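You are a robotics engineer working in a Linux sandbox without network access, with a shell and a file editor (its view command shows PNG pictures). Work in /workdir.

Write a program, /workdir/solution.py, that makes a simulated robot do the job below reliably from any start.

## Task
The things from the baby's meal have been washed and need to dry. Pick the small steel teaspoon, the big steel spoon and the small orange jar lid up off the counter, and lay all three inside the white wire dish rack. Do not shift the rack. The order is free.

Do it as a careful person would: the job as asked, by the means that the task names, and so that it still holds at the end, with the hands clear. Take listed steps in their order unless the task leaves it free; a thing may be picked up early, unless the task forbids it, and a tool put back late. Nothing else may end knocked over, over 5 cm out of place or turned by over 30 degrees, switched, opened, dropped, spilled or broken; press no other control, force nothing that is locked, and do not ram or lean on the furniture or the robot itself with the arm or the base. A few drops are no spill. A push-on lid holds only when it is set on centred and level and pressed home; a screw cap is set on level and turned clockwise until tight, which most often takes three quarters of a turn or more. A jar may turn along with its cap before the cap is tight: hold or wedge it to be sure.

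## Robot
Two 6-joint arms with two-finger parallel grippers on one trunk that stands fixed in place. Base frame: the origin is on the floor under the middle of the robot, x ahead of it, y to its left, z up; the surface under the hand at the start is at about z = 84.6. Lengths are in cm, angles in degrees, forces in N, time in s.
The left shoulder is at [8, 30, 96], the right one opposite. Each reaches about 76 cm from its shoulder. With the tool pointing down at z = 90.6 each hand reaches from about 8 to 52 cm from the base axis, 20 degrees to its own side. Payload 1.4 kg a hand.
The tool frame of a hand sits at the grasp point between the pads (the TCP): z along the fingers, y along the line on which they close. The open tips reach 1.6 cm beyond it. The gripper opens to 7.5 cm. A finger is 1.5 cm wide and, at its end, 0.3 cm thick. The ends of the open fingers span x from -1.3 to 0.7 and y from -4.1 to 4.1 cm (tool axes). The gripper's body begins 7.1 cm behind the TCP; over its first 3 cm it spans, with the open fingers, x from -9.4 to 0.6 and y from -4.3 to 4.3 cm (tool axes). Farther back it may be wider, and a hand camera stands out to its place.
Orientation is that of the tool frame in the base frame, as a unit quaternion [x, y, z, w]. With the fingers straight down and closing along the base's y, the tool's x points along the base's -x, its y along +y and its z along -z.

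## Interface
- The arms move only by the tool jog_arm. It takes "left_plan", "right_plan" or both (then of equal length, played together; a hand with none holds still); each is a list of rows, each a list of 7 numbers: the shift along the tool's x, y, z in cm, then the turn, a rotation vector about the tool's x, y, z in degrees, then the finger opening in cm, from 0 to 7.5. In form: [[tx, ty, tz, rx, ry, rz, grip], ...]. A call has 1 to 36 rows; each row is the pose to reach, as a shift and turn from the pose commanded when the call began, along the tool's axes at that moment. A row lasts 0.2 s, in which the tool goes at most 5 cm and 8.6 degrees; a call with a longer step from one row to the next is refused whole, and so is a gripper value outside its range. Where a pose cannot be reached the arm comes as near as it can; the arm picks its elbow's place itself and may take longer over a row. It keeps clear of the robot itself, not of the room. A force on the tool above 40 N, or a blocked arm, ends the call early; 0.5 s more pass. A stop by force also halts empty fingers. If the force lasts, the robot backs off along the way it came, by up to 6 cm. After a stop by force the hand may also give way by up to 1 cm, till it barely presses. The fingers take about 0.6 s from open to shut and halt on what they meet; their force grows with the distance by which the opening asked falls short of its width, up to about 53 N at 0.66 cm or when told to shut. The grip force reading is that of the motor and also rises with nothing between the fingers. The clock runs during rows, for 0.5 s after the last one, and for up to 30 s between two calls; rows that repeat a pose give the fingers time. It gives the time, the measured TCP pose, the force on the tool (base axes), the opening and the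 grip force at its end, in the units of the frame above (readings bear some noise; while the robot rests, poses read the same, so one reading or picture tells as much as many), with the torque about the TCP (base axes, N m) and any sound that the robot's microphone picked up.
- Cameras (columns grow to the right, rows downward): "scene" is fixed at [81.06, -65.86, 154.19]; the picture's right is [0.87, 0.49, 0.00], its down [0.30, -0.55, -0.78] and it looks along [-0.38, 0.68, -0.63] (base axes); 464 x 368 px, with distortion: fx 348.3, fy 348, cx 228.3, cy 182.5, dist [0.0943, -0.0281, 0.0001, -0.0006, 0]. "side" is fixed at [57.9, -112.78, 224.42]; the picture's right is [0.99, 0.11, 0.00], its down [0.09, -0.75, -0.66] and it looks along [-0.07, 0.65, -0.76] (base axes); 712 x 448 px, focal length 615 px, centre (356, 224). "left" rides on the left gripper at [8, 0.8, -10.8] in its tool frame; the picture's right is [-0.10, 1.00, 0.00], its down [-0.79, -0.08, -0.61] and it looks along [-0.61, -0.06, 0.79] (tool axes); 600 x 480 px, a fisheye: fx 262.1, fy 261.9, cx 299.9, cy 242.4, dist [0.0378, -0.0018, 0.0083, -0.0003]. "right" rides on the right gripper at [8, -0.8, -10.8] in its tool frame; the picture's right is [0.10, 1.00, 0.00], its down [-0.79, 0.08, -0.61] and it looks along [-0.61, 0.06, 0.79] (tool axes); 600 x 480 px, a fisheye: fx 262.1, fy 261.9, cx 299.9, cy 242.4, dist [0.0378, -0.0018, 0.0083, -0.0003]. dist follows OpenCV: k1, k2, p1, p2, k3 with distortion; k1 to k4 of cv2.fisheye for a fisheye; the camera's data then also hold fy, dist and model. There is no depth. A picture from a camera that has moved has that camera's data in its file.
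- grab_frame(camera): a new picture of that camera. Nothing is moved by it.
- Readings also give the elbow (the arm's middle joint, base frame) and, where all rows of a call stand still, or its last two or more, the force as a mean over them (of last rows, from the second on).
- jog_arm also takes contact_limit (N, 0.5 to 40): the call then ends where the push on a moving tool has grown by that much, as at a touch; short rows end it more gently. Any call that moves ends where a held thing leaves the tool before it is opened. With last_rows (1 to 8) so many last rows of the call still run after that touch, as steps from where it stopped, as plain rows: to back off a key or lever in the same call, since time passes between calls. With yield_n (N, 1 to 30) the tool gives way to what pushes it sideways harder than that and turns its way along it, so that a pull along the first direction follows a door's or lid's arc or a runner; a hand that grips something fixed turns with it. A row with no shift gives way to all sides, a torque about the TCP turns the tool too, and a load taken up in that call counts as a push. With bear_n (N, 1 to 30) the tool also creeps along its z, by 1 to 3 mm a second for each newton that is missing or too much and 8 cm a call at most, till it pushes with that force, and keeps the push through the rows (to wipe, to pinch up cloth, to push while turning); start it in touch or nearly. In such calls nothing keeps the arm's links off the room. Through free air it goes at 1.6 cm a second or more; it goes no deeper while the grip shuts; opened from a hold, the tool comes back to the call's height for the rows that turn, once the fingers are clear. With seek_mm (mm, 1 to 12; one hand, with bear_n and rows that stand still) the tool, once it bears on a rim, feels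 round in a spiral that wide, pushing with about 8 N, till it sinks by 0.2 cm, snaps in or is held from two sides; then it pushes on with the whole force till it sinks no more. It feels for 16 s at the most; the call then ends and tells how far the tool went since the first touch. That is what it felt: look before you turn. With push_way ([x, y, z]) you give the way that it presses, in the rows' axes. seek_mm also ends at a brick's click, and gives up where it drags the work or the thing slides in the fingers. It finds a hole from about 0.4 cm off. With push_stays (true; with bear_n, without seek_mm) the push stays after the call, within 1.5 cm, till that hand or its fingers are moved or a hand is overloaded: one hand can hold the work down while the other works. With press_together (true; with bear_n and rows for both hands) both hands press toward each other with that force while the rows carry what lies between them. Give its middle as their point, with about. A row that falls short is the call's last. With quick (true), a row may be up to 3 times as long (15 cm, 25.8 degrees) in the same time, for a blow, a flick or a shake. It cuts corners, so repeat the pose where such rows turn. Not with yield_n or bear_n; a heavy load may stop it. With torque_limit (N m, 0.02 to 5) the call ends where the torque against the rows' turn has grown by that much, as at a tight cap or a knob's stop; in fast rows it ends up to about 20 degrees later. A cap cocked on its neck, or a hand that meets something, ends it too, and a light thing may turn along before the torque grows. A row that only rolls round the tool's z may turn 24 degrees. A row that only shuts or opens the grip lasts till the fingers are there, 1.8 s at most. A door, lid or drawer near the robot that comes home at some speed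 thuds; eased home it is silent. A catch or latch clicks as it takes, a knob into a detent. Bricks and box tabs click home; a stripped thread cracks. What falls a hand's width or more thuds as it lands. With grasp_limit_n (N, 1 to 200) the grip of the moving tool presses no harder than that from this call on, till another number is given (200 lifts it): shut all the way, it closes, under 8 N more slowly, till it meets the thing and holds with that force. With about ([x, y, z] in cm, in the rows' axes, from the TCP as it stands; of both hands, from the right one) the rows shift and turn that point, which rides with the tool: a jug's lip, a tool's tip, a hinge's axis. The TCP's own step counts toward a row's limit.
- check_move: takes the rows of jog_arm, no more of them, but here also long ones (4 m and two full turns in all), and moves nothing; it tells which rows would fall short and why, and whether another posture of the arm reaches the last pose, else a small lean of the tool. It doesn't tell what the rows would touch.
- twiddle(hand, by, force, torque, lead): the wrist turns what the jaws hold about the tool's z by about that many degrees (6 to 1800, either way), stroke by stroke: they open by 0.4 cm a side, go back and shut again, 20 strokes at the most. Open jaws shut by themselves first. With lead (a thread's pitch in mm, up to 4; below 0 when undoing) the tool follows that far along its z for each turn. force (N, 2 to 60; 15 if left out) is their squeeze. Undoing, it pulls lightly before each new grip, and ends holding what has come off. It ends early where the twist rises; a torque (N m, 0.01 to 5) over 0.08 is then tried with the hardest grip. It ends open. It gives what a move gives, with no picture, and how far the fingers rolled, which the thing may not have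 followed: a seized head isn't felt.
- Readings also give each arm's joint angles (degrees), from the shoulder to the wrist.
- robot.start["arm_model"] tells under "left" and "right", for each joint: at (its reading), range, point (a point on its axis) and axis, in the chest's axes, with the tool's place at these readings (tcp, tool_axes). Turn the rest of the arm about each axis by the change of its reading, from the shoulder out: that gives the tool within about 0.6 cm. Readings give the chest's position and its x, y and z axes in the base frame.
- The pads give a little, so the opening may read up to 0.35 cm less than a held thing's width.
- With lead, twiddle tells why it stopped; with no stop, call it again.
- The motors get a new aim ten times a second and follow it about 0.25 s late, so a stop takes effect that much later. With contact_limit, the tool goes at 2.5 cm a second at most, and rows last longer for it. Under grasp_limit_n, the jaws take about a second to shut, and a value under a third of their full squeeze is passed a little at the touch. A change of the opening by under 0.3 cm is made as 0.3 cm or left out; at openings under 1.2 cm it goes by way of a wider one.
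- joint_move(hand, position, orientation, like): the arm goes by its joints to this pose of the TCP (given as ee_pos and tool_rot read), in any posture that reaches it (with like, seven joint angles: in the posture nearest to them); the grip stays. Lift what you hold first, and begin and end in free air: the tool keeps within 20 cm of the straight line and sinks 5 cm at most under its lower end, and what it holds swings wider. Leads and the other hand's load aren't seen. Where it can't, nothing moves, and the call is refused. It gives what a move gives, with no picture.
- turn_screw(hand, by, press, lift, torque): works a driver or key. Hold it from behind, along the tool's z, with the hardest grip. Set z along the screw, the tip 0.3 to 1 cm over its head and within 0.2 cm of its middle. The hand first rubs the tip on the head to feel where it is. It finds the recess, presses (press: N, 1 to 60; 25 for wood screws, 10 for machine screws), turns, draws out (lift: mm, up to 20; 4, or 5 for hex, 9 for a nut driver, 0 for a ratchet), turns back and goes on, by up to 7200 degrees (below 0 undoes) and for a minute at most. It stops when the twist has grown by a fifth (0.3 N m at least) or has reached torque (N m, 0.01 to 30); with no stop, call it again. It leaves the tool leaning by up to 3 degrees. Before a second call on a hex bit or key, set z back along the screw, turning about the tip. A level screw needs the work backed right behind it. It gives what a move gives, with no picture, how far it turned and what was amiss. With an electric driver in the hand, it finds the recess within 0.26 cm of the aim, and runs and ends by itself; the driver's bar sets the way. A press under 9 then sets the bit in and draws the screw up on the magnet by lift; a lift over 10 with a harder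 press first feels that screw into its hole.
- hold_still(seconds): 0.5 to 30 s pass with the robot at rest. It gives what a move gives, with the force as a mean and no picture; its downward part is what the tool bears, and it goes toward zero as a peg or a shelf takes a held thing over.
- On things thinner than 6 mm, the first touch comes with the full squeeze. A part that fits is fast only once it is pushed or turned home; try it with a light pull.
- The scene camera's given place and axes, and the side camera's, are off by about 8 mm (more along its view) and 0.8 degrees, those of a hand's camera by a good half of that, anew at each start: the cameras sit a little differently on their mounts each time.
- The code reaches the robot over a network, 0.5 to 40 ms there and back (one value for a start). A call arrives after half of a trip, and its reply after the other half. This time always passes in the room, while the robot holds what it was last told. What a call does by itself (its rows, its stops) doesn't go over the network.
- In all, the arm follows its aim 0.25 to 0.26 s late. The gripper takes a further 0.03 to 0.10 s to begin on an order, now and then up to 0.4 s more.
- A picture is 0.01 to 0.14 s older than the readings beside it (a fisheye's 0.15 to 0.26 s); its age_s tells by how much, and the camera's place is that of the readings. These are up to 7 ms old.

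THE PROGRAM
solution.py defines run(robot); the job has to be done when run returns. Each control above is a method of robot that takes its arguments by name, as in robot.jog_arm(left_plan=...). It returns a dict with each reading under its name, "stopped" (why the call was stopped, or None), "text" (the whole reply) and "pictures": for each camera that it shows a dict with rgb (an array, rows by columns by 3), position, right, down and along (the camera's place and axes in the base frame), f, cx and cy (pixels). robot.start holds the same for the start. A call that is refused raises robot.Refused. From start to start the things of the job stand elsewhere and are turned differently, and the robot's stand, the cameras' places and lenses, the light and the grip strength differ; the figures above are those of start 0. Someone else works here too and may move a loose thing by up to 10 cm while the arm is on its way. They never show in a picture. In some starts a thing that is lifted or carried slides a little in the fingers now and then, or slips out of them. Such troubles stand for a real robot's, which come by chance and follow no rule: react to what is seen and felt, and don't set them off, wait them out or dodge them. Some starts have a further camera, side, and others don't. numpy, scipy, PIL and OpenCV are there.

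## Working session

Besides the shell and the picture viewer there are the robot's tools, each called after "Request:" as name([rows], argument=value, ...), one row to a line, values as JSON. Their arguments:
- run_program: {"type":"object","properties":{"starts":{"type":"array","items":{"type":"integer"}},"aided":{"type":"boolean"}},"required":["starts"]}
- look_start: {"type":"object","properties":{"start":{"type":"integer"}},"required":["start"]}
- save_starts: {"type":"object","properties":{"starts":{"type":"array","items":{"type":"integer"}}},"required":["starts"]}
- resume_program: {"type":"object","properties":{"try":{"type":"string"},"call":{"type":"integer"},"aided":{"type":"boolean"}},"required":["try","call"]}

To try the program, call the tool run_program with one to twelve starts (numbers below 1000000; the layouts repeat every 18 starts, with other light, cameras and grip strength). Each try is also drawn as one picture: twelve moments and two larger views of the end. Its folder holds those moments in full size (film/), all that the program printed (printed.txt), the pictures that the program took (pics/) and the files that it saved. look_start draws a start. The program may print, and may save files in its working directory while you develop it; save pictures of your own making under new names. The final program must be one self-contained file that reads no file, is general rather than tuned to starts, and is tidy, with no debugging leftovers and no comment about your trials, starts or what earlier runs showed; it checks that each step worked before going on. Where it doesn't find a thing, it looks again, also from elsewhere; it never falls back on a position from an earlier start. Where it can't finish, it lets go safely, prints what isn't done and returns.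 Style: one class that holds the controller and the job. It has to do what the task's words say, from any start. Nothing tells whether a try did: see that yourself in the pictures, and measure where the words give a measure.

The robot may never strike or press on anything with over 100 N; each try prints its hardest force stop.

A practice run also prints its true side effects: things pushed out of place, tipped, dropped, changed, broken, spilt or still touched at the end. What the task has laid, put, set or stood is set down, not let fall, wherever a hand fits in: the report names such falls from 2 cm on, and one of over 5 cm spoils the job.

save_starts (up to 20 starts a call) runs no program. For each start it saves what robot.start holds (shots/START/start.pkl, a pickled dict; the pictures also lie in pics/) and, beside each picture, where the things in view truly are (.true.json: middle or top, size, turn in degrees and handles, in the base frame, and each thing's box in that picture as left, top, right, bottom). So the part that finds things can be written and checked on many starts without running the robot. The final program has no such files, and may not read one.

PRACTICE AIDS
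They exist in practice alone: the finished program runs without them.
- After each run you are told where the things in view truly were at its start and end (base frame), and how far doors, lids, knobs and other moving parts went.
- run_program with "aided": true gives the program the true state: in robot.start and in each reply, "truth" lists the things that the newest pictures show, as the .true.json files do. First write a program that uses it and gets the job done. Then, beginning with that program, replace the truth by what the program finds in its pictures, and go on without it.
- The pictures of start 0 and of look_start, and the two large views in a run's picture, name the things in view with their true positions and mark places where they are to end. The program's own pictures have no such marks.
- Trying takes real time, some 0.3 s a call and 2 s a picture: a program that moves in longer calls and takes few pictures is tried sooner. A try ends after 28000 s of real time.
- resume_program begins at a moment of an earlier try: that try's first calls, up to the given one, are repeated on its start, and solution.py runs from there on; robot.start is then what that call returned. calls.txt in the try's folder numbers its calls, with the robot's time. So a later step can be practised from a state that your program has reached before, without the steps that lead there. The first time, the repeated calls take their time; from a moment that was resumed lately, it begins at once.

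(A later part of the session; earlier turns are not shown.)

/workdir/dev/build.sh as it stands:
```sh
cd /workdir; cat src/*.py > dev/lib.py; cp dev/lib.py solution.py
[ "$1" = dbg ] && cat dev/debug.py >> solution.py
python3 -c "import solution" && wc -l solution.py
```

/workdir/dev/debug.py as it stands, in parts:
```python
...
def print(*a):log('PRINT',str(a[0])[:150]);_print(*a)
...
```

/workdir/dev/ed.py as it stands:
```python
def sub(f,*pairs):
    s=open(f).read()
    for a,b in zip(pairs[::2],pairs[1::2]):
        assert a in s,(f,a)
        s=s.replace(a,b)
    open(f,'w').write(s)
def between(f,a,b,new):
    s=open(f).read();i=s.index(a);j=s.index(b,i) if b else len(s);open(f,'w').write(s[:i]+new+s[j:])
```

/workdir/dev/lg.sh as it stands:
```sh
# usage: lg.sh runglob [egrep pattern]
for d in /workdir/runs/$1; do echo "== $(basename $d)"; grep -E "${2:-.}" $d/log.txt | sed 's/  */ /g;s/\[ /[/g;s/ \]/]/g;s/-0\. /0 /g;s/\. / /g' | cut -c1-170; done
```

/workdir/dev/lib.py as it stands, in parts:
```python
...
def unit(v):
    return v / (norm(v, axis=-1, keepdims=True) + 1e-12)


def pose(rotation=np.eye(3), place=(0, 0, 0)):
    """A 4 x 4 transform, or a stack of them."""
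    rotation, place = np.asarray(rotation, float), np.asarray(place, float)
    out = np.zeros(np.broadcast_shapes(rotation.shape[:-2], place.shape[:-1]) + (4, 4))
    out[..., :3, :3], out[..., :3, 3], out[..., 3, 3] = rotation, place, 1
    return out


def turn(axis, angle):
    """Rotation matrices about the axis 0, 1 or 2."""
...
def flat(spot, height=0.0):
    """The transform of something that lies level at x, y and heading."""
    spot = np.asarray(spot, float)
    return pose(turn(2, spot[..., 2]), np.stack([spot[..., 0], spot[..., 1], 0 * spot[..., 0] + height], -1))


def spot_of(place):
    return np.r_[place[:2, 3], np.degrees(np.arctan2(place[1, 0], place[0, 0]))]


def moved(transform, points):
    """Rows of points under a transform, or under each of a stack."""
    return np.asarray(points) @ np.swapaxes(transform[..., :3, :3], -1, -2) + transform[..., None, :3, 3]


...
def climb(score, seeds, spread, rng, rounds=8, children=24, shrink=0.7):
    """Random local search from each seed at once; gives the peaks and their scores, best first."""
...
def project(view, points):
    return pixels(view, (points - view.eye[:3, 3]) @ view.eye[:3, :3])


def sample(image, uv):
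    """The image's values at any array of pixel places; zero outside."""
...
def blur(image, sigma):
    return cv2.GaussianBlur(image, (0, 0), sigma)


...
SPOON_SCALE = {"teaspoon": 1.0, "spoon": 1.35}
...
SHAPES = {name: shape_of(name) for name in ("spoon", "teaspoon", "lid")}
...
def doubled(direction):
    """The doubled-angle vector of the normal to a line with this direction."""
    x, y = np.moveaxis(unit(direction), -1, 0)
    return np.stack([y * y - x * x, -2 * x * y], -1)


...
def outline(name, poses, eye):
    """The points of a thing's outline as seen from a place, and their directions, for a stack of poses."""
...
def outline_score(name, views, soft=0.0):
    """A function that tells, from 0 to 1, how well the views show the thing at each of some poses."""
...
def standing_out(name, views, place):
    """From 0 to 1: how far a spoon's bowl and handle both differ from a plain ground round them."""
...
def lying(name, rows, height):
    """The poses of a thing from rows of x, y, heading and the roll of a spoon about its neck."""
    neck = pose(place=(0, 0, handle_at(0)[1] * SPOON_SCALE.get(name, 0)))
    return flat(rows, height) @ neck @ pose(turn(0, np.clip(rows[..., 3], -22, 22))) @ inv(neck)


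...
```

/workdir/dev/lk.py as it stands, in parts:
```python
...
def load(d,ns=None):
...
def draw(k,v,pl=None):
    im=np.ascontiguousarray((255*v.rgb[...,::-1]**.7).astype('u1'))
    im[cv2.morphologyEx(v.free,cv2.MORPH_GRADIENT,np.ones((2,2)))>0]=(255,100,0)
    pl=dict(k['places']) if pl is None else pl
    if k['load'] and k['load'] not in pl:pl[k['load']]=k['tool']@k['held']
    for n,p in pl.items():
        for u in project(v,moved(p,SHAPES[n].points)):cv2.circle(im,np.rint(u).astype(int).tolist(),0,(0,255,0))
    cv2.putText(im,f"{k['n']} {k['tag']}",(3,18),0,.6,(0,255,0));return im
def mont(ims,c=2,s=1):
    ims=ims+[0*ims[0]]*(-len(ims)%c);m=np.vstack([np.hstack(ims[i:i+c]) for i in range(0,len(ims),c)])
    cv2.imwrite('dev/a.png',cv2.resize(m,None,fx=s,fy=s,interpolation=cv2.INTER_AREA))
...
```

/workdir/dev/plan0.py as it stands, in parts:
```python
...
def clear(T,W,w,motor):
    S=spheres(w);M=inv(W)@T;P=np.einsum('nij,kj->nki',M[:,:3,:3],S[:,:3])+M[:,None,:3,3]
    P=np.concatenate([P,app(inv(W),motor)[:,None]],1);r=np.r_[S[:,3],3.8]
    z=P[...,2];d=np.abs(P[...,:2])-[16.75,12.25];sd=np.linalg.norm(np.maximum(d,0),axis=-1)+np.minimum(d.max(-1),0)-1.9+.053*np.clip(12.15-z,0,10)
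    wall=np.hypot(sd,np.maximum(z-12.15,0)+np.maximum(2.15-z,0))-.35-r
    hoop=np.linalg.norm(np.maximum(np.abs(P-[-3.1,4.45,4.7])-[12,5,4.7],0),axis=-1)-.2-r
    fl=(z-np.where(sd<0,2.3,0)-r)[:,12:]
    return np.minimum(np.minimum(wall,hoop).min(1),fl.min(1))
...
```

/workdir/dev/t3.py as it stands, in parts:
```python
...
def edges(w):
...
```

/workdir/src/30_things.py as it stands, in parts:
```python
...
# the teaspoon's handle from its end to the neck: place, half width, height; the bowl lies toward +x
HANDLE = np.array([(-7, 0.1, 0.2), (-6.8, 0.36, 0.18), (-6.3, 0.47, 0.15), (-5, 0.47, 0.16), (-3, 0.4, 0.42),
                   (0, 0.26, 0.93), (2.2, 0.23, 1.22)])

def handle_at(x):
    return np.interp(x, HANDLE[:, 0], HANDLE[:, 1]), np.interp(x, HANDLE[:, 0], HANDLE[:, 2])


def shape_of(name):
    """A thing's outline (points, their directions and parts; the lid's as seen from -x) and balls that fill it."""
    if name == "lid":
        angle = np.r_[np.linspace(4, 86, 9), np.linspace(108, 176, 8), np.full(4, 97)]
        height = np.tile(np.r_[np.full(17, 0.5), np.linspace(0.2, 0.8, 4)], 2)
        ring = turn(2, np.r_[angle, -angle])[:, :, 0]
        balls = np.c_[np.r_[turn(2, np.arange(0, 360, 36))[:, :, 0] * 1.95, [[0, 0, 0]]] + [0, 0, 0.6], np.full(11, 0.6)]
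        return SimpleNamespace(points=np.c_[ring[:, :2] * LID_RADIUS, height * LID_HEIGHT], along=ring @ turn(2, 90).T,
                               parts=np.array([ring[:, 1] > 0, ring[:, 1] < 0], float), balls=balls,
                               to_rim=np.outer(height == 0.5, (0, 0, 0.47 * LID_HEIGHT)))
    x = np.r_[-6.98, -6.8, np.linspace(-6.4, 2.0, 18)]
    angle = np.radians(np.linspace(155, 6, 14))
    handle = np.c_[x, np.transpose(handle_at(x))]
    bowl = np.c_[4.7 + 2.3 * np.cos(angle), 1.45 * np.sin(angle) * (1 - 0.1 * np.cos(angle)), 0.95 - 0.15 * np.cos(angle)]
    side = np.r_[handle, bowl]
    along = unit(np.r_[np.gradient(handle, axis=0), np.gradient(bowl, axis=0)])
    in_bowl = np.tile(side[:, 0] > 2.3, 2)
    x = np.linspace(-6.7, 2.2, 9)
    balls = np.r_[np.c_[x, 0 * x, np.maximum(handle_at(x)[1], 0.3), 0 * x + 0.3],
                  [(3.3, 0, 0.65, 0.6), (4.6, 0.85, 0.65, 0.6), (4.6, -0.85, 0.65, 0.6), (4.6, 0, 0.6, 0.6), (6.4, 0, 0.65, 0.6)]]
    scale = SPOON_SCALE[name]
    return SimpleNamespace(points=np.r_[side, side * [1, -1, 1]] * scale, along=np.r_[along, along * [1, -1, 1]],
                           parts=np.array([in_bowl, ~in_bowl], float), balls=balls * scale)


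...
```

```bash
cd /workdir && sh dev/lg.sh '010*' 'PLAN|PRINT|TEXT|lower|grip' ; sh dev/lg.sh '010*' ' rack' | awk '{printf "%s/%s ",$3,$4}'
```

```text
== 010_start1
 11 PLAN lid 0.62 right [21.5 4.7 180.5 0 0 0 49.3 -2.8 -2 -6.9 177.8 0 1.4 -0.4]
 11 PLAN spoon 0.40 right [36.7 -4.2 -58.7 0 -0.3 180 45.1 -1.5 0 -6 354.8 5.7 4.3 -0.3]
 19 lower 1 [-0.2 -0.1 -0.] lead 0.9 F [-1.3, -1.2, 3.6] gap 2.8
 20 grip (0, 28) 0.7 43.4
 29 lower 2 [0 0.1 0.1] lead 1.2 F [0.2, 0.5, 1.3] gap 1.7
 30 grip (1.5,) 1.5 0.0
 37 PLAN teaspoon 0.72 right [20.4 -6.2 -0.1 0 1.1 180 49 3.1 -1.1 -8.7 354.8 2.7 -8.3 0.4]
 44 PRINT the teaspoon does not show where it was
 49 PLAN teaspoon 0.71 right [20.4 -6.2 -0.1 0 1.1 180 48.9 3.1 -1.1 -8.6 354 1.7 -7.5 0.5]
 55 lower 1 [0 0.2 0.] lead 1.0 F [0.9, -1.1, 3.0] gap 1.3
 56 grip (0, 28) 0.51 25.5
 64 lower 2 [0 0.1 -0.] lead 0.2 F [-0.1, -0.5, 0.6] gap 1.1
 65 grip (1.3,) 1.31 0.1
 72 PLAN lid 1.03 right [21.5 4.7 180.2 0 0 0 49 -2.2 27.8 -4.5 75.6 0.7 0.7 0.1]
 86 lower 1 [0.1 0.1 0.1] lead 0.8 F [0.5, 0.3, 0.9] gap 1.9
 87 grip (0, 18) 4.96 15.9
 95 lower 1 [0 -0.1 -0.2] lead 0.8 F [-3.6, -2.4, 1.6] gap 2.2
 96 grip (6.2,) 6.14 0.2
102 PLAN lid 0.41 left [27.7 -4.1 80 0 0 0 44 0.7 14 -7.4 -4.2 2.3 -2.1 0.3]
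114 lower 2 [0 0 0.1] lead 2.2 F [-3.7, 5.8, -0.1] gap 2.6
115 grip (0, 18) 4.96 14.8
126 lower 1 [-0.2 0 -0.1] lead 0.0 F [-3.3, 0.9, 0.5] gap 1.5
127 grip (6.2,) 6.18 0.0
140 grip (1.2,) 1.22 0.1
== 010_start14
 13 PLAN lid 0.46 right [21.6 4.7 180 0 0 0 48.8 1.2 -2 -7.2 181 1.7 -1.1 -0.3]
 13 PLAN spoon 0.31 left [40.1 -4.2 28.3 0 0 0 45.1 2.2 4.8 -5.7 3 3.9 4.9 -0.]
 19 PRINT the spoon does not show where it was
 25 PLAN spoon 0.31 left [40.2 -4.2 28.6 0 -0.1 0 45.4 2.8 4.8 -5.7 363.6 4.2 4 -0.3]
 35 lower 2 [0.5 0.4 0.8] lead 1.8 F [-5.3, 6.4, 1.1] gap 3.0
 36 grip (0, 28) 0.0 16.1
 37 grip (3.0,) 3.01 0.0
 38 PRINT the fingers missed the spoon
 44 PLAN spoon 0.37 right [39.8 -2.3 17.3 0 1.4 0 36.1 -0.7 1.2 -7.1 181.5 -5.1 -1.8 -0.1]
 51 lower 1 [0 0 0.1] lead 0.9 F [-5.8, -1.5, 1.9] gap 3.0
 52 grip (0, 28) 0.53 26.7
 60 lower 1 [-0.1 0.1 0.3] lead 0.9 F [-3.0, -2.3, 0.1] gap 1.7
 61 grip (1.5,) 1.55 0.0
 68 PLAN teaspoon 0.66 right [20.4 -6.1 1.5 0 1.2 180 49 -6.8 -3.2 -3.8 351.2 -7.3 3.5 0.2]
 74 PRINT the teaspoon does not show where it was
 79 PLAN teaspoon 0.65 right [20.4 -6.1 1 0 1.2 180 49 -5.1 -3.2 -3.8 351.6 -8.1 7 0.]
 85 lower 1 [-0.2 0.2 -0.] lead 0.9 F [-1.3, -1.7, 3.0] gap 1.3
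 86 grip (0, 28) 0.5 26.0
 96 lower 2 [0.1 -0.1 -0.2] lead 0.6 F [-0.7, -1.0, 1.3] gap 2.1
 97 grip (1.3,) 1.3 0.0
104 PLAN lid 0.86 right [21.6 4.7 180 0 0 0 48.7 -1.9 28.9 -3.6 155.3 2.8 1.6 0.]
113 lower 1 [0.1 0.1 0.1] lead 1.1 F [-3.6, 0.0, 1.8] gap 1.6
114 grip (0, 18) 4.96 15.6
121 lower 1 [0 -0.1 0.1] lead 0.7 F [-0.1, 0.1, 0.7] gap 2.8
122 grip (6.2,) 6.17 0.1
128 PLAN lid 0.37 left [28.9 -3.5 74.9 0 0 0 40.7 -0.4 14 -7.2 -0.9 3.1 -1.3 -0.5]
136 lower 1 [0 -0.1 -0.] lead 0.8 F [-5.0, 4.9, 4.0] gap 2.6
137 grip (0, 18) 4.96 15.1
145 lower 1 [0 0.2 0.3] lead 0.6 F [-3.2, 2.1, 1.8] gap 1.4
146 grip (6.2,) 6.26 0.0
153 grip (1.2,) 1.21 0.2
== 010_start17
 11 PLAN lid 0.67 left [-3.3 -25.8 336.8 0 0 0 49.6 -4.3 1 -8.4 349.8 -1.2 -1.5 0.]
 11 PLAN spoon 1.13 right [-8.7 -37 -179.5 0 0.3 180 49.1 6.8 -0.8 -4.6 193.5 6 -11.4 0.4]
 18 lower 1 [-0.2 -0.1 -0.3] lead 0.7 F [-1.2, -0.6, 1.3] gap 1.3
 19 grip (0, 28) 0.61 29.0
 26 lower 1 [0.1 0.1 -0.4] lead 0.5 F [8.9, 6.4, 0.0] gap -0.1
 27 grip (1.5,) 1.48 0.0
 34 PLAN teaspoon 0.77 right [-14 -23.7 -95.3 0 0.7 180 33.9 -0.9 -9.2 -30.8 145.6 -0.6 -0.9 -0.1]
 41 PRINT the teaspoon does not show where it was
 46 PLAN teaspoon 0.93 right [-14 -23.7 -95.8 0 0.7 180 36.9 0.7 -9.4 -30.1 140.3 -0.3 2.8 0.]
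 53 lower 1 [-0.1 -0.1 0.1] lead 1.4 F [-2.3, -2.2, 3.5] gap 3.0
 54 grip (0, 28) 0.53 26.8
 55 TEXT ['stopped in row 20 (right hand): the held thing left the tool; the commanded pose is now the measured one']
 55 PRINT the teaspoon slipped out of the hand
 70 PLAN teaspoon 0.48 left [-16.4 -25.4 25.7 0 0.5 0 34.8 -8.5 -1 -8.5 368.2 -5 -2.8 0.]
 77 lower 1 [-0.1 -0.1 -0.] lead 0.9 F [3.4, -5.0, 5.2] gap 3.0
 78 grip (0, 28) 0.48 27.2
 86 lower 1 [-0.1 -0.1 -0.] lead 0.8 F [-0.6, 0.4, 0.3] gap 1.3
 87 grip (1.3,) 1.3 0.1
 93 PLAN lid 1.27 left [-3.3 -25.8 329.5 0 0 0 48.2 -1 4 -8.4 -6.5 2.9 -7.1 0.8]
102 lower 1 [0 0.2 -0.1] lead 0.7 F [-9.0, 5.8, 1.1] gap 1.9
103 grip (0, 18) 4.99 13.8
110 lower 1 [0.1 0 0.1] lead 0.8 F [-2.4, 1.9, 0.9] gap 1.4
111 grip (6.2,) 6.19 0.0
191 grip (1.2,) 1.2 0.0
192 PRINT not done: the lid is not in the rack
== 010_start2
 11 PLAN lid 1.05 right [21.6 4.7 175.2 0 0 0 50.1 -5.1 1 -5.6 164.4 -1.1 -1.4 0.]
 11 PLAN spoon 0.59 right [40.4 -1.9 149.1 0 1.5 0 45.8 -3.5 1 -4.9 174.3 -6.7 -11.7 -0.]
 22 lower 1 [0 0.1 -0.1] lead 0.7 F [-4.3, 0.5, 1.2] gap 2.5
 23 grip (0, 28) 0.58 27.5
 30 lower 1 [-0.1 0 0.2] lead 0.8 F [-4.8, -4.7, 0.0] gap 1.5
 31 grip (1.5,) 1.48 0.1
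 38 PLAN teaspoon 0.46 left [24.4 -6.5 114 0 -0.3 0 47.5 1 8.5 -8.2 352.1 5.1 0.1 -0.1]
 48 lower 2 [0.1 0.1 -0.] lead 1.2 F [2.0, -3.8, 2.0] gap 1.8
 49 grip (0, 28) 0.52 27.8
 56 lower 1 [0 0.1 0.3] lead 1.5 F [1.3, 0.2, 1.0] gap 1.3
 57 grip (1.3,) 1.33 0.0
 63 PLAN lid 1.24 right [21.6 4.7 167.6 0 0 0 50.5 0.5 32 -4 166.4 2.7 2.8 -0.4]
 74 lower 2 [0 0.1 0.] lead 1.0 F [3.4, -0.7, 2.1] gap 0.7
 75 grip (0, 18) 4.99 14.9
 83 lower 1 [-0.1 0.1 0.1] lead 0.4 F [-5.3, 0.8, -0.5] gap 2.4
 84 grip (6.2,) 6.19 0.1
 90 PLAN lid 0.49 left [31.9 -3.5 62.6 0 0 0 44.2 -0.6 -14 -7 175.8 -0.3 1.4 -0.3]
 98 lower 1 [0.2 -0.1 0.1] lead 1.2 F [-5.8, 6.1, 0.5] gap 3.0
 99 grip (0, 18) 5.0 14.5
106 lower 1 [0 -0.3 0.] lead 1.4 F [1.5, -0.4, 4.9] gap 1.3
107 grip (6.2,) 6.17 0.1
114 grip (1.2,) 1.21 0.0
/ 583/ 582/584 551/552 573/574 571/572 551/550 533/530 572/573 549/547 526/526 / 551/ 541/542 542/541 540/538 522/524 534/529 534/533 515/519 477/478 536/535 520/521 485/492 / 383/ 378/379 343/346 351/355 349/353 363/361 352/350 293/292 339/337 not/done: / 434/ 435/435 368/368 384/382 368/371 267/267 399/395 342/345 395/398 
```

View /workdir/runs/010_start17/film.png

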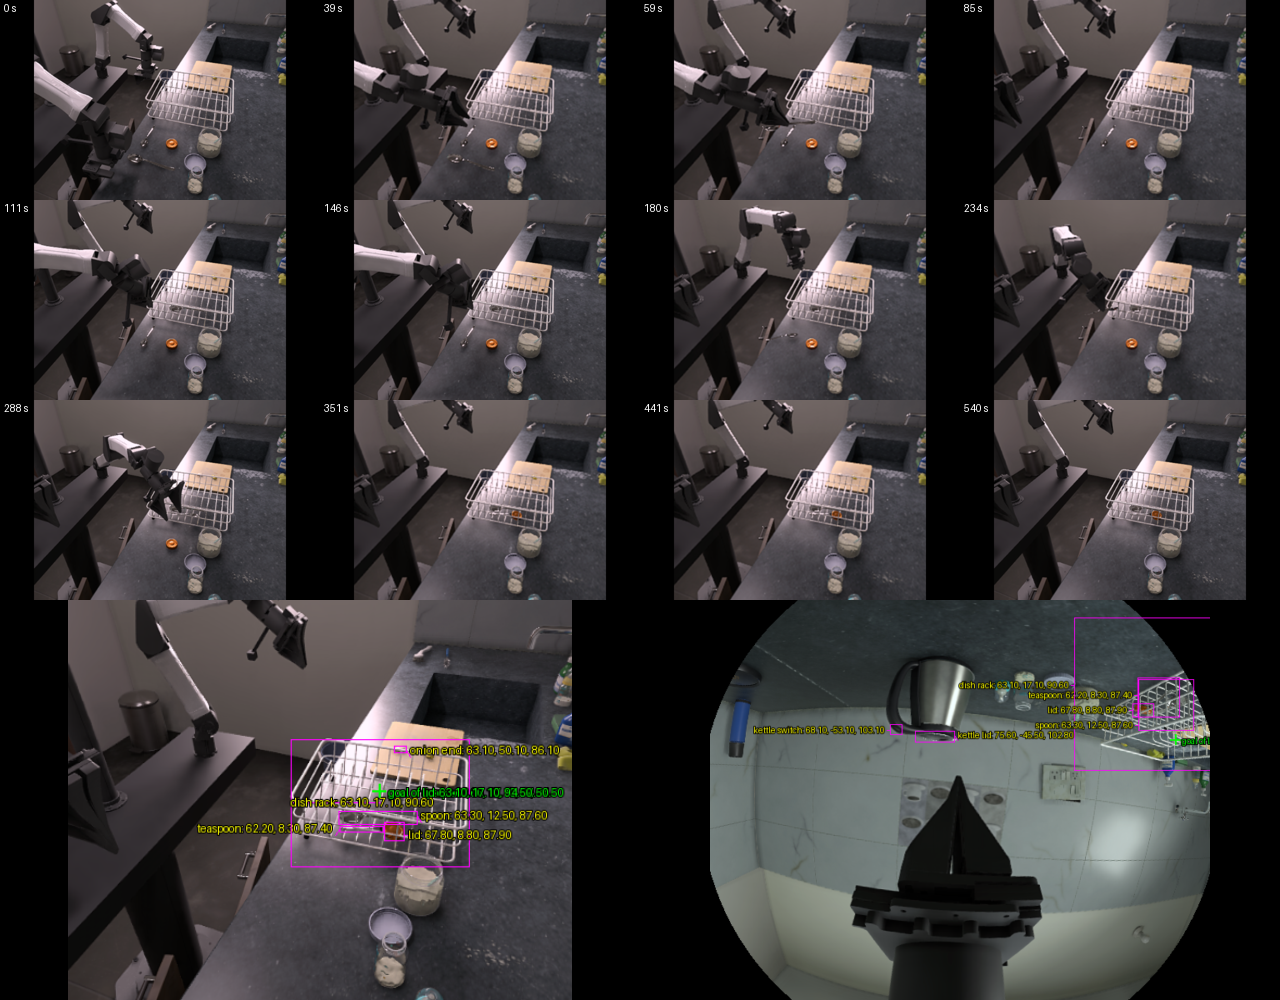

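```bash
cd /workdir && sh dev/lg.sh '010*14' '^ (1[4-9]|2[5-9]|3[0-6]) '; sh dev/lg.sh '010*17' '^ (4[01]|5[12]) |^11[5-7] '; sh dev/lg.sh '010*t1' '^ (4[34]) '; cat > dev/lk2.py <<'E'
"""lk2.py run:n ... crops round the fingers, with true outline (red)"""
import sys;sys.path.insert(0,'dev')
from lk import *
ims=[]
for a in sys.argv[1:]:
    d,n=a.split(':')
    for k,v in load(glob.glob('runs/'+d)[0],[int(n)]):
        ims.append(draw(k,v)[0:330,90:510]);cv2.putText(ims[-1],a,(200,18),0,.6,(0,255,255))
mont(ims,3)
E
python3 dev/lk2.py '010*14:19' '010*14:74' '010*t1:44' '010*17:41' '010*17:115' '010*17:117'
```

```text
== 010_start14
 16 rack 541 542 [0 0 -0.]
 17 look l - at [40.4 -4.4 18.6] d [0 0 0.] w 3.04
 19 look l - at [40 -4.4 4.2] d [0 0 0.] w 3.04
 19 track spoon 1 [39.8 -3.4 0 26.6] 0.12 true [40.2 -4.5 0.9 28 0.]
 19 search spoon 1 [37.2 -4 0 25.2] 0.38 true [40.2 -4.5 0.9 28 0.]
 19 PRINT the spoon does not show where it was
 19 SURVEY
 25 look r 0.46/351 at [29.8 -4 15.9] d [0.2 -0.1 -0.2] w 0.0
 25 search spoon 2 [40.2 -4.2 0 28.6] 0.69 true [40.2 -4.5 0.9 28 0.]
 25 track spoon 2 [40.2 -4.2 0 28.6] 0.70 true [40.2 -4.5 0.9 28 0.]
 25 PLAN spoon 0.31 left [40.2 -4.2 28.6 0 -0.1 0 45.4 2.8 4.8 -5.7 363.6 4.2 4 -0.3]
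 28 rack 542 541 [0 0 0.]
 29 look l - at [40.1 -4.5 19.5] d [0 0 0.] w 3.04
 31 look l - at [40.1 -4.2 4.3] d [0 0 0.] w 3.04
 31 track spoon 1 [39.3 -3.7 0 26.6] 0.09 true [40.2 -4.5 0.9 28 0.]
 31 search spoon 1 [37.3 -4 0 23.7] 0.37 true [40.2 -4.5 0.9 28 0.]
 33 settle 2 [0 -0.1 -0.4] was [0.2 0.2 0.4]
 35 lower 2 [0.5 0.4 0.8] lead 1.8 F [-5.3, 6.4, 1.1] gap 3.0
 36 grip (0, 28) 0.0 16.1
== 010_start17
 41 look r 0.46/188 at [-13.4 -24.8 4.6] d [0 -0.2 0.1] w 2.59
 41 track teaspoon 1 [-14 -24 0 -94.3] 0.11 true [-14.1 -23.9 0.7 -95 0.]
 41 search teaspoon 1 [-22.7 -32.8 0 -31.3] 0.19 true [-14.1 -23.9 0.7 -95 0.]
 41 PRINT the teaspoon does not show where it was
 41 SURVEY
 51 look r 0.37/156 at [-13.3 -25.1 4.4] d [0.1 -0.4 0.1] w 2.59
 51 track teaspoon 1 [-14 -24 0 -93.9] 0.00 true [-14.1 -23.9 0.7 -95 0.]
 51 search teaspoon 1 [-24 -31.7 0 126.7] 0.07 true [-14.1 -23.9 0.7 -95 0.]
 52 settle 1 [0.1 -0.1 0.1] was [0.5 -0.3 0.5]
115 look l 0.48/345 at [-16.2 3.5 19.7] d [0.3 -0.1 0.1] w 0.0
117 look l 0.54/340 at [-13.2 -4.1 13.9] d [-0.1 -0.1 0.] w 0.0
117 search spoon 2 [0.6 -4.7 2.3 -162.2] 0.48 true [0 -4.6 3.3 -168 14.]
117 track spoon 2 [0 -4.7 2.3 -167.7] 0.75 true [0 -4.6 3.3 -168 14.]
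117 search teaspoon 2 [3.1 2.3 2.3 101.] 0.32 true [-1.2 -8.8 3.1 9 4.]
117 track teaspoon 2 [-0.2 -9.5 2.3 0.8] 0.50 true [-1.2 -8.8 3.1 9 4.]
117 search lid 2 [4.8 -8.8 2.3 0.] 0.15 true [4.4 -8.5 3.6 -72 14.]
117 track lid 2 [4.8 -8.5 2.3 -11.2] 0.14 true [4.4 -8.5 3.6 -72 14.]
== 010_start1
 44 look r - at [22.1 -5.8 3.6] d [0 0 0.] w 2.59
 44 track teaspoon 1 [19.9 -6.4 0 1.] 0.10 true [20.5 -6.4 0.7 0 0.]
 44 search teaspoon 1 [22.8 -9.6 0 20.2] 0.24 true [20.5 -6.4 0.7 0 0.]
 44 PRINT the teaspoon does not show where it was
 44 SURVEY
```

View /workdir/dev/a.png

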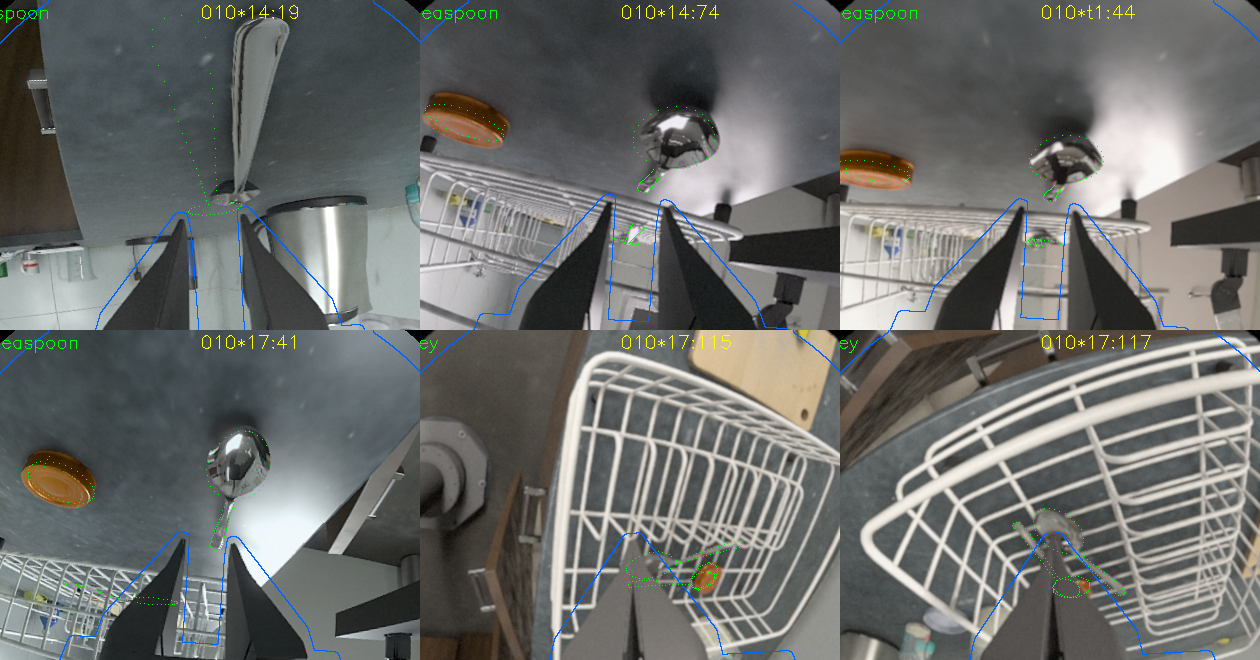

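```bash
cd /workdir && sh dev/lg.sh '010*2' ' rack' | tail -4; sh dev/lg.sh '010*17' ' rack ' | tail -8 | tr '\n' ' '; cat > dev/t24.py <<'E'
# hover merits: positives and simulated negatives
import sys;sys.path.insert(0,'dev')
from lk import *
import lib
rng=np.random.default_rng(0)
def parts(name,v,p):
    sh=SHAPES[name];pts,al=outline(name,p[None],v.eye[:3,3]);uv=project(v,pts[0]);d=project(v,pts[0]+.1*al[0])-uv
    f=sample(v.edges[name],uv);c=sample(v.clear,uv);a=(f*doubled(d)).sum(1)*c
    return np.r_[sh.parts@a/np.maximum(sh.parts@c,1),sh.parts@(norm(d,axis=1)*c)/sh.parts.sum(1)]
def fit(name,v,b):
    before=spot_of(b);spread=np.array([.6,.6,3]);h=b[2,3]
    doubt=lambda s:0.015*(((s-before)/spread)**2).sum(1)
    seeds=before+rng.normal(size=(16,3))*spread*np.linspace(0,1,16)[:,None]
    scale=np.array([1,1,7,40]);rough,fine=outline_score(name,[v],2.0),outline_score(name,[v])
    spots,_=climb(lambda s:rough(flat(s,h))-doubt(s),seeds,.5*scale[:3],rng,rounds=5,children=40,shrink=.75)
    rows,m=climb(lambda r:fine(lying(name,r,h))-doubt(r[:,:3]),np.c_[spots,0*spots[:,0]][:12],.2*scale,rng,rounds=9,children=30,shrink=.8)
    p=lying(name,rows[0],h)
    return rows[0]-[*before,0],m[0],parts(name,v,p),standing_out(name,[v],p)
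for d in sorted(glob.glob('runs/0[01][0679]*')):
  try:L=list(load(d,lambda k:k['tag'] in('pick spoon','pick teaspoon') and k['tool'][2,3]<8))
  except OSError:continue
  for k,v in L:
    name=k['tag'][5:];t=k['true'][name]
    if t is None:continue
    b=flat([t[0],t[1],t[3]],2.3*(t[2]>2))
    e,m,pa,so=fit(name,v,b)
    neg=[]
    for i in range(6):
        a=rng.uniform(0,6.3);r=rng.uniform(2,6)
        neg.append(fit(name,v,flat([t[0]+r*np.cos(a),t[1]+r*np.sin(a),t[3]+rng.normal()*10],b[2,3]))[1])
    print(d[5:].replace('_start','/'),k['n'],name[:3],int(k['reg']),e.round(1),'m %.2f'%m,pa,'so %.2f'%so,'neg %.2f'%max(neg))
E
python3 dev/t24.py | sed 's/  */ /g'
```

```text
 67 rack 267 267 [0.1 0 -0.2]
 78 rack 399 395 [0 0 0.]
 93 rack 342 345 [0 0 0.]
102 rack 395 398 [0 0 0.]
 13 rack 378 379 [0 0 0.]  22 rack 343 346 [0 0 0.]  38 rack 351 355 [0 0 0.]  48 rack 349 353 [0 -0.1 -0.]  73 rack 363 361 [0 0 0.]  81 rack 352 350 [0 0 0.]  96 rack 293 292 [0 0 0.1] 106 rack 339 337 [0 0 0.] 006/3 15 spo 0 [ -0.3 0.2 -0.6 -10.2] m 0.35 [0.34 0.4 2.62 0.38] so 0.53 neg 0.12
006/3 40 tea 0 [-0.1 -0.2 -0.2 -3.3] m 0.53 [0.47 0.7 0.68 1.77] so 0.52 neg 0.25
006/3 44 tea 0 [-0.2 0. -0.3 -5.1] m 0.53 [0.48 0.71 0.6 1.73] so 0.60 neg 0.30
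007/0 15 spo 0 [-0.2 0.1 1. -0.5] m 0.39 [0.37 0.45 2.23 0.47] so 0.38 neg 0.13
007/0 35 tea 0 [-0.2 -0.1 1.4 4.6] m 0.28 [0.36 0.27 1.54 0.27] so 0.01 neg 0.08
007/0 44 tea 0 [-0.2 0. 1.1 4.5] m 0.30 [0.38 0.27 1.52 0.28] so 0.03 neg 0.20
007/0 53 tea 0 [-0.2 0.1 1.3 5. ] m 0.31 [0.38 0.3 1.54 0.27] so 0.05 neg 0.21
007/0 62 tea 0 [-0.2 0.1 1.2 5.4] m 0.28 [0.37 0.26 1.53 0.26] so 0.07 neg 0.10
007/0 71 tea 0 [-0. 0.1 1.1 3.6] m 0.25 [0.28 0.24 1.55 0.27] so 0.01 neg 0.08
007/0 80 tea 0 [-0.1 0.1 1.1 4.6] m 0.23 [0.37 0.19 1.53 0.26] so 0.00 neg 0.13
007/0 89 tea 0 [-0.1 0.2 -0.4 8.4] m 0.24 [0.28 0.23 1.51 0.28] so 0.01 neg 0.19
007/17 15 spo 0 [ 0.4 0.2 -0.7 -12.1] m 0.26 [0.24 0.35 2.26 0.28] so 0.48 neg 0.14
007/17 32 spo 1 [-0.1 0.3 -1.3 5.8] m 0.44 [0.59 0.68 0.79 1.31] so 0.80 neg 0.09
007/17 41 spo 1 [-0.1 0.3 0.3 32.8] m 0.55 [0.47 0.8 2.08 0.89] so 0.65 neg 0.21
007/17 56 spo 1 [ 0.2 0.2 -1. 14.7] m 0.48 [0.39 0.79 2.01 0.87] so 0.83 neg 0.14
007/17 59 spo 1 [ 0.4 0.4 -0.9 15.5] m 0.47 [0.38 0.79 2.08 0.87] so 0.81 neg 0.10
007/17 73 spo 1 [ -0. -0. -0.2 -22. ] m 0.48 [0.4 0.74 2.05 0.87] so 0.71 neg 0.12
007/17 92 spo 0 [ 0.1 -0.6 0.1 -5.6] m 0.32 [0.63 0.73 0.18 1.51] so 0.18 neg 0.24
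007/17 101 spo 0 [ 0.3 0.1 -0.4 -3.4] m 0.31 [0.28 0.4 1.88 0.26] so 0.44 neg 0.11
007/17 122 tea 1 [ 0.3 0.1 -0.1 -11.1] m 0.42 [0.43 0.43 1.86 0.82] so 0.42 neg 0.12
007/17 126 tea 1 [0.2 0.2 0.4 7.9] m 0.48 [0.47 0.52 1.87 0.84] so 0.24 neg 0.18
007/17 130 tea 1 [ 0.2 -0.1 0.3 -13.1] m 0.44 [0.44 0.46 1.9 0.83] so 0.50 neg 0.23
007/7 15 spo 0 [-0.5 -0.3 0. 4. ] m 0.40 [0.32 0.7 2.16 0.69] so 0.74 neg 0.18
007/7 42 spo 0 [-0.4 0.3 0.5 -8.6] m 0.41 [0.32 0.73 2.13 0.66] so 0.87 neg 0.10
007/7 66 spo 0 [-0.1 0.2 1.7 -1.6] m 0.45 [0.43 0.73 1.92 0.41] so 0.84 neg 0.34
007/7 92 spo 0 [-0.1 0.1 -0.2 0.6] m 0.51 [0.44 0.72 1.91 0.64] so 0.73 neg 0.15
007/7 112 spo 0 [-0.5 0.2 -0.3 7.9] m 0.44 [0.36 0.75 1.97 0.71] so 0.70 neg 0.19
007/7 127 spo 0 [ -0. 0.3 -0.1 -33.6] m 0.52 [0.5 0.61 2.09 0.48] so 0.87 neg 0.24
007/7 132 spo 0 [ -0.1 0.3 0.1 -12.4] m 0.52 [0.51 0.55 2.28 0.44] so 0.81 neg 0.14
007/7 155 spo 0 [-0.4 0.2 0.6 -0.5] m 0.52 [0.47 0.7 2.22 0.65] so 0.86 neg 0.40
007/7 180 spo 0 [ -0.1 0.1 -0.2 -19.6] m 0.55 [0.48 0.76 2.15 0.69] so 0.75 neg 0.08
009/0 15 spo 0 [ 0.1 0. 1.4 -11.5] m 0.20 [0. 0.81 0. 1.09] so 0.18 neg 0.20
009/0 24 spo 0 [ -0.5 0.3 0.4 -10.4] m 0.35 [0.34 0.43 2.1 0.34] so 0.46 neg 0.06
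009/0 49 tea 0 [-0.4 -0. 1.2 5.5] m 0.29 [0.36 0.27 1.48 0.25] so 0.01 neg 0.18
009/0 58 tea 0 [-0.1 -0. 1.6 5.6] m 0.30 [0.34 0.29 1.52 0.26] so 0.00 neg 0.15
009/7 15 spo 0 [ -0.1 -0.2 -3.5 -29.8] m 0.25 [0.27 0.28 2.36 0.29] so 0.31 neg 0.15
009/7 39 tea 0 [-0.2 -1.1 0. -2.4] m 0.37 [0.35 0.63 0.79 1.65] so 0.62 neg 0.11
009/7 42 tea 0 [ 0. -0.3 0.7 7. ] m 0.43 [0.35 0.68 0.59 1.28] so 0.63 neg 0.27
010/1 16 spo 0 [-0.4 0.4 0.6 2.4] m 0.33 [0.33 0.41 2.85 0.36] so 0.60 neg 0.13
010/1 44 tea 0 [-0.5 0.1 1.2 6.8] m 0.35 [0.41 0.34 1.58 0.26] so 0.02 neg 0.17
010/1 54 tea 0 [-0.3 0. 1.3 4.5] m 0.35 [0.37 0.35 1.62 0.27] so 0.03 neg 0.16
010/14 19 spo 0 [ 0.1 0.9 -2.4 -9.4] m 0.08 [0.12 0.12 0.63 1.58] so 0.01 neg 0.17
010/14 31 spo 0 [ -0.4 1.1 -1.4 -11.2] m 0.06 [0.1 0.19 0.65 1.74] so 0.10 neg 0.10
010/14 49 spo 0 [ 0.4 0.2 -0.3 -18.4] m 0.65 [0.62 0.79 0.43 1.47] so 0.75 neg 0.21
010/14 74 tea 0 [-0.1 0. 1.3 5. ] m 0.40 [0.42 0.4 1.94 0.38] so 0.00 neg 0.10
010/14 84 tea 0 [-0.2 0. 1.2 3.6] m 0.31 [0.36 0.29 1.82 0.34] so 0.00 neg 0.23
010/17 16 spo 0 [ 0.5 0.2 -1.1 -12.5] m 0.25 [0.27 0.28 2.29 0.25] so 0.33 neg 0.22
010/17 41 tea 1 [ 0.1 -0. 1.1 5.8] m 0.43 [0.45 0.43 1.81 0.58] so 0.02 neg 0.13
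010/17 51 tea 1 [ 0.1 -0.1 1.2 6.7] m 0.46 [0.46 0.47 1.78 0.51] so 0.00 neg 0.17
010/17 76 tea 1 [ 0.7 0.3 1.5 -9. ] m 0.40 [0.38 0.55 0.46 1.67] so 0.35 neg 0.17
010/2 16 spo 0 [ 0.4 -0.2 0.2 -2. ] m 0.43 [0.36 0.71 0.73 1.43] so 0.59 neg 0.23
010/2 20 spo 0 [-0.3 0. 1. 3.3] m 0.34 [0.26 0.58 0.48 1.79] so 0.51 neg 0.17
010/2 44 tea 1 [ 0.4 -0. 0.6 -1.7] m 0.56 [0.49 0.77 0.68 1.2 ] so 0.37 neg 0.18
```

```bash
cd /workdir && cat > dev/t25.py <<'E'
import sys;sys.path.insert(0,'dev')
from lk import *
import lib
rng=np.random.default_rng(0)
V=[]
for d in sorted(glob.glob('runs/0[01][0679]*')):
  try:L=list(load(d,lambda k:k['tag'] in('pick spoon','pick teaspoon') and k['tool'][2,3]<8 or k['tag']=='survey' and k['reg'] and k['n']<14))
  except OSError:continue
  for k,v in L:
   for name in ('spoon','teaspoon') if k['tag']=='survey' else [k['tag'][5:]]:
    t=k['true'][name]
    if t is None or t[4]>3 or t[2]>2 or (d.endswith('007_start0') and k['n']>45) or (d.endswith('14') and k['n'] in(19,31)) or (d.endswith('9_start0') and k['n']==15):continue
    V.append(SimpleNamespace(name=name,v=v,reg=k['reg'],t=np.r_[t[0],t[1],t[3],0,0],p=np.r_[t[0],t[1],t[3],0,0],hov=k['tag']!='survey',f={s:np.dstack([(blur(v.edges[name]*v.clear[...,None],s))]) for s in(.7,2)}))
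print(len(V))
P0=np.array([4.7,2.3,1.45,.1,.95,.15, 0, -7,.47,.47,.4,.26,.23, .15,.16,.42,.93,1.22])
def shape(P):
    H=np.array([(P[7],.1,P[13]+.03),(P[7]+.2,.76*P[8],P[13]+.02),(P[7]+.7,P[8],P[13]),(-5,P[9],P[14]),(-3,P[10],P[15]),(0,P[11],P[16]),(2.2,P[12],P[17])])
    x=np.r_[P[7]+.02,P[7]+.2,np.linspace(P[7]+.6,2,18)];a=np.radians(np.linspace(155,6,14));c=np.cos(a)
    h=np.c_[x,np.interp(x,H[:,0],H[:,1]),np.interp(x,H[:,0],H[:,2])]
    b=np.c_[P[0]+P[1]*c,P[2]*np.sin(a)*(1-P[3]*c),P[4]-P[5]*c+P[6]*c*c]
    s=np.r_[h,b];al=unit(np.r_[np.gradient(h,axis=0),np.gradient(b,axis=0)])
    return np.r_[s,s*[1,-1,1]],np.r_[al,al*[1,-1,1]]
def poses(o,r):return pose(place=r[...,4:5]*[0,0,1])@lying(o.name,r,0)
def sc(o,pts,al,r,s):
    T=poses(o,r);k=SPOON_SCALE[o.name];uv=project(o.v,moved(T,pts*k))
    return (sample(o.f[s],uv)*doubled(project(o.v,moved(T,pts*k+.1*al))-uv)).sum(-1).mean(-1)
P=P0.copy()
for it,s in enumerate([2,2,2,.7,.7,.7,.7]):
    pts,al=shape(P);tot=[]
    for o in V:
        sp=np.array([.15,.15,1,3,.06]) if o.reg else np.array([.5,.5,1.5,3,.3])
        r,m=climb(lambda r:sc(o,pts,al,r,s)-.008*(((r-o.t)/sp)**2).sum(1),np.r_[[o.p],o.t+rng.normal(size=(5,5))*sp],sp*.6,rng,rounds=10,children=40,shrink=.8);o.p=r[0];tot.append(m[0])
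    f=lambda P:np.mean([sc(o,*shape(P),o.p,s) for o in V])
    for i in range(len(P)):
        c=[P+np.eye(len(P))[i]*x for x in np.array([-2,-1,0,1,2])*(.03 if s>1 else .012)];P=c[np.argmax([f(x) for x in c])]
    print('%.3f'%np.mean(tot),P.round(2))
pts,al=shape(P);ims=[]
for o in [o for o in V if o.hov][::3][:8]:
    uv=project(o.v,moved(poses(o,o.p),pts*SPOON_SCALE[o.name]));c=np.maximum(np.rint(uv[20:34].mean(0)/2+uv[54:].mean(0)/2).astype(int)-[75,70],0)
    im=cv2.resize((255*o.v.rgb[c[1]:c[1]+160,c[0]:c[0]+150,::-1]**.7).astype('u1'),None,fx=2,fy=2,interpolation=cv2.INTER_CUBIC)
    for u in uv:cv2.circle(im,np.rint((u-c+.5)*2-.5).astype(int).tolist(),1,(0,255,0),-1)
    ims.append(im)
mont(ims,4)
E
python3 dev/t25.py | sed 's/  */ /g'
```

```text
70
0.290 [ 4.67 2.24 1.42 0.04 0.95 0.09 0. -6.94 0.47 0.44 0.37 0.23 0.23 0.18 0.1 0.39 0.96 1.22]
0.303 [ 4.67 2.18 1.42 0.04 0.95 0.06 0.03 -6.88 0.47 0.44 0.37 0.23 0.23 0.18 0.04 0.36 0.96 1.22]
0.307 [ 4.67 2.15 1.42 0.04 0.95 0.06 0.03 -6.85 0.47 0.44 0.37 0.23 0.23 0.18 -0.02 0.36 0.96 1.22]
0.476 [ 4.67 2.15 1.42 0.04 0.95 0.05 0.04 -6.85 0.48 0.46 0.39 0.25 0.24 0.19 -0.01 0.38 0.96 1.22]
0.484 [ 4.67 2.15 1.42 0.04 0.95 0.05 0.04 -6.85 0.48 0.46 0.41 0.25 0.24 0.19 0. 0.4 0.97 1.23]
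0.485 [ 4.67 2.15 1.42 0.04 0.95 0.05 0.04 -6.85 0.48 0.46 0.41 0.25 0.24 0.19 0. 0.4 0.97 1.23]
0.486 [ 4.67 2.15 1.42 0.04 0.95 0.05 0.04 -6.85 0.48 0.46 0.41 0.25 0.24 0.19 0. 0.4 0.97 1.23]
```

View /workdir/dev/a.png

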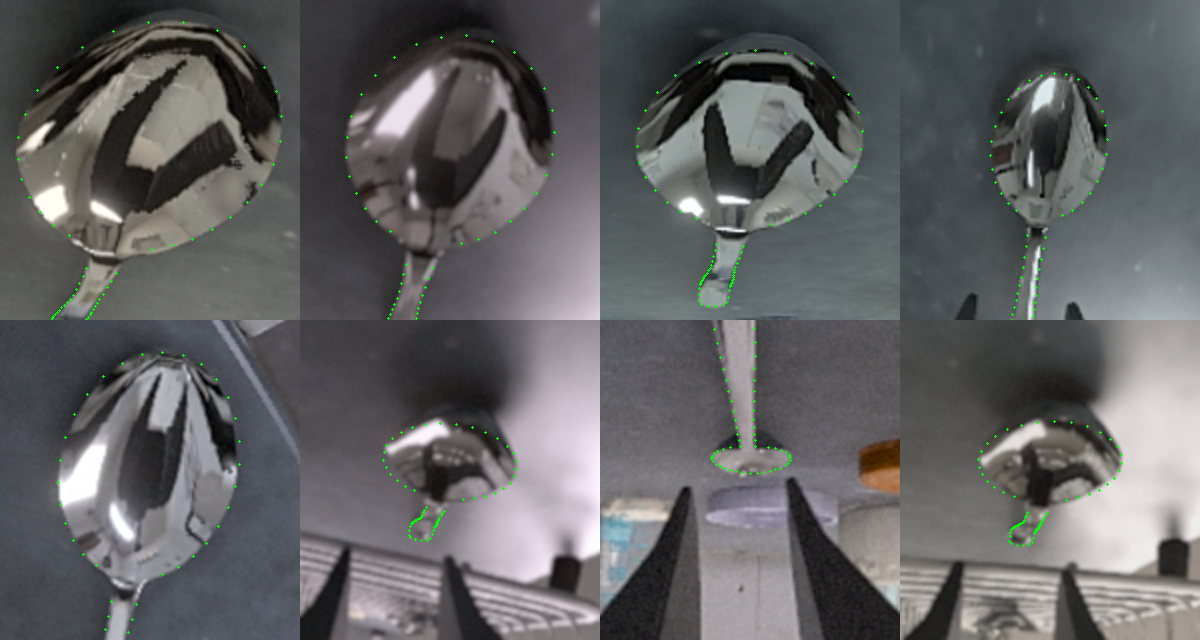

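```bash
cd /workdir && python3 - <<'E'
import sys;sys.path.insert(0,'dev')
from ed import *
f='src/30_things.py'
between(f,'HANDLE = np.array','def handle_at','''HANDLE = np.array([(-6.85, 0.1, 0.21), (-6.65, 0.36, 0.2), (-6.15, 0.48, 0.17), (-5, 0.46, 0.1), (-3, 0.41, 0.4),
                   (0, 0.25, 0.96), (2.2, 0.24, 1.23)])


''')
sub(f,'np.r_[-6.98, -6.8, np.linspace(-6.4, 2.0, 18)]','np.r_[-6.83, -6.65, np.linspace(-6.25, 2.0, 18)]',
'''    angle = np.radians(np.linspace(155, 6, 14))
''','''    cos, sin, _ = turn(2, np.linspace(155, 6, 14))[:, :, 0].T
''','np.c_[4.7 + 2.3 * np.cos(angle), 1.45 * np.sin(angle) * (1 - 0.1 * np.cos(angle)), 0.95 - 0.15 * np.cos(angle)]','np.c_[4.67 + 2.15 * cos, 1.42 * sin * (1 - 0.05 * cos), 0.97 - 0.05 * cos]')
E
sh dev/build.sh dbg; python3 dev/t24.py | sed 's/  */ /g' | sed -E 's/^([^ ]+ [0-9]+ ...).* m ([-0-9.]+) .* so ([-0-9.]+) neg (.*)/\1 \2 \3 \4|/' | tr '\n' ' '
```

```text
1475 solution.py
006/3 15 spo 0.46 0.70 0.13| 006/3 40 tea 0.51 0.41 0.22| 006/3 44 tea 0.55 0.65 0.30| 007/0 15 spo 0.48 0.47 0.15| 007/0 35 tea 0.33 0.01 0.11| 007/0 44 tea 0.31 0.07 0.23| 007/0 53 tea 0.29 0.03 0.22| 007/0 62 tea 0.30 0.04 0.08| 007/0 71 tea 0.29 0.03 0.07| 007/0 80 tea 0.25 0.00 0.14| 007/0 89 tea 0.22 0.00 0.20| 007/17 15 spo 0.30 0.51 0.13| 007/17 32 spo 0.40 0.66 0.09| 007/17 41 spo 0.69 0.71 0.33| 007/17 56 spo 0.64 0.83 0.16| 007/17 59 spo 0.67 0.84 0.09| 007/17 73 spo 0.61 0.88 0.16| 007/17 92 spo 0.32 0.17 0.22| 007/17 101 spo 0.36 0.62 0.10| 007/17 122 tea 0.46 0.31 0.12| 007/17 126 tea 0.54 0.20 0.16| 007/17 130 tea 0.49 0.40 0.20| 007/7 15 spo 0.51 0.80 0.22| 007/7 42 spo 0.57 0.90 0.10| 007/7 66 spo 0.55 0.87 0.41| 007/7 92 spo 0.66 0.86 0.12| 007/7 112 spo 0.54 0.71 0.18| 007/7 127 spo 0.59 0.77 0.21| 007/7 132 spo 0.56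 0.81 0.13| 007/7 155 spo 0.61 0.95 0.50| 007/7 180 spo 0.63 0.87 0.09| 009/0 15 spo 0.20 0.19 0.20| 009/0 24 spo 0.38 0.58 0.06| 009/0 49 tea 0.24 0.00 0.16| 009/0 58 tea 0.30 0.00 0.17| 009/7 15 spo 0.27 0.43 0.14| 009/7 39 tea 0.37 0.69 0.11| 009/7 42 tea 0.50 0.65 0.27| 010/1 16 spo 0.43 0.63 0.15| 010/1 44 tea 0.31 0.00 0.19| 010/1 54 tea 0.42 0.02 0.15| 010/14 19 spo 0.05 0.12 0.18| 010/14 31 spo 0.05 0.06 0.11| 010/14 49 spo 0.71 0.72 0.20| 010/14 74 tea 0.41 0.00 0.05| 010/14 84 tea 0.39 0.00 0.21| 010/17 16 spo 0.31 0.65 0.18| 010/17 41 tea 0.45 0.03 0.12| 010/17 51 tea 0.45 0.00 0.17| 010/17 76 tea 0.35 0.40 0.17| 010/2 16 spo 0.51 0.52 0.23| 010/2 20 spo 0.45 0.45 0.17| 010/2 44 tea 0.60 0.39 0.20| 
```

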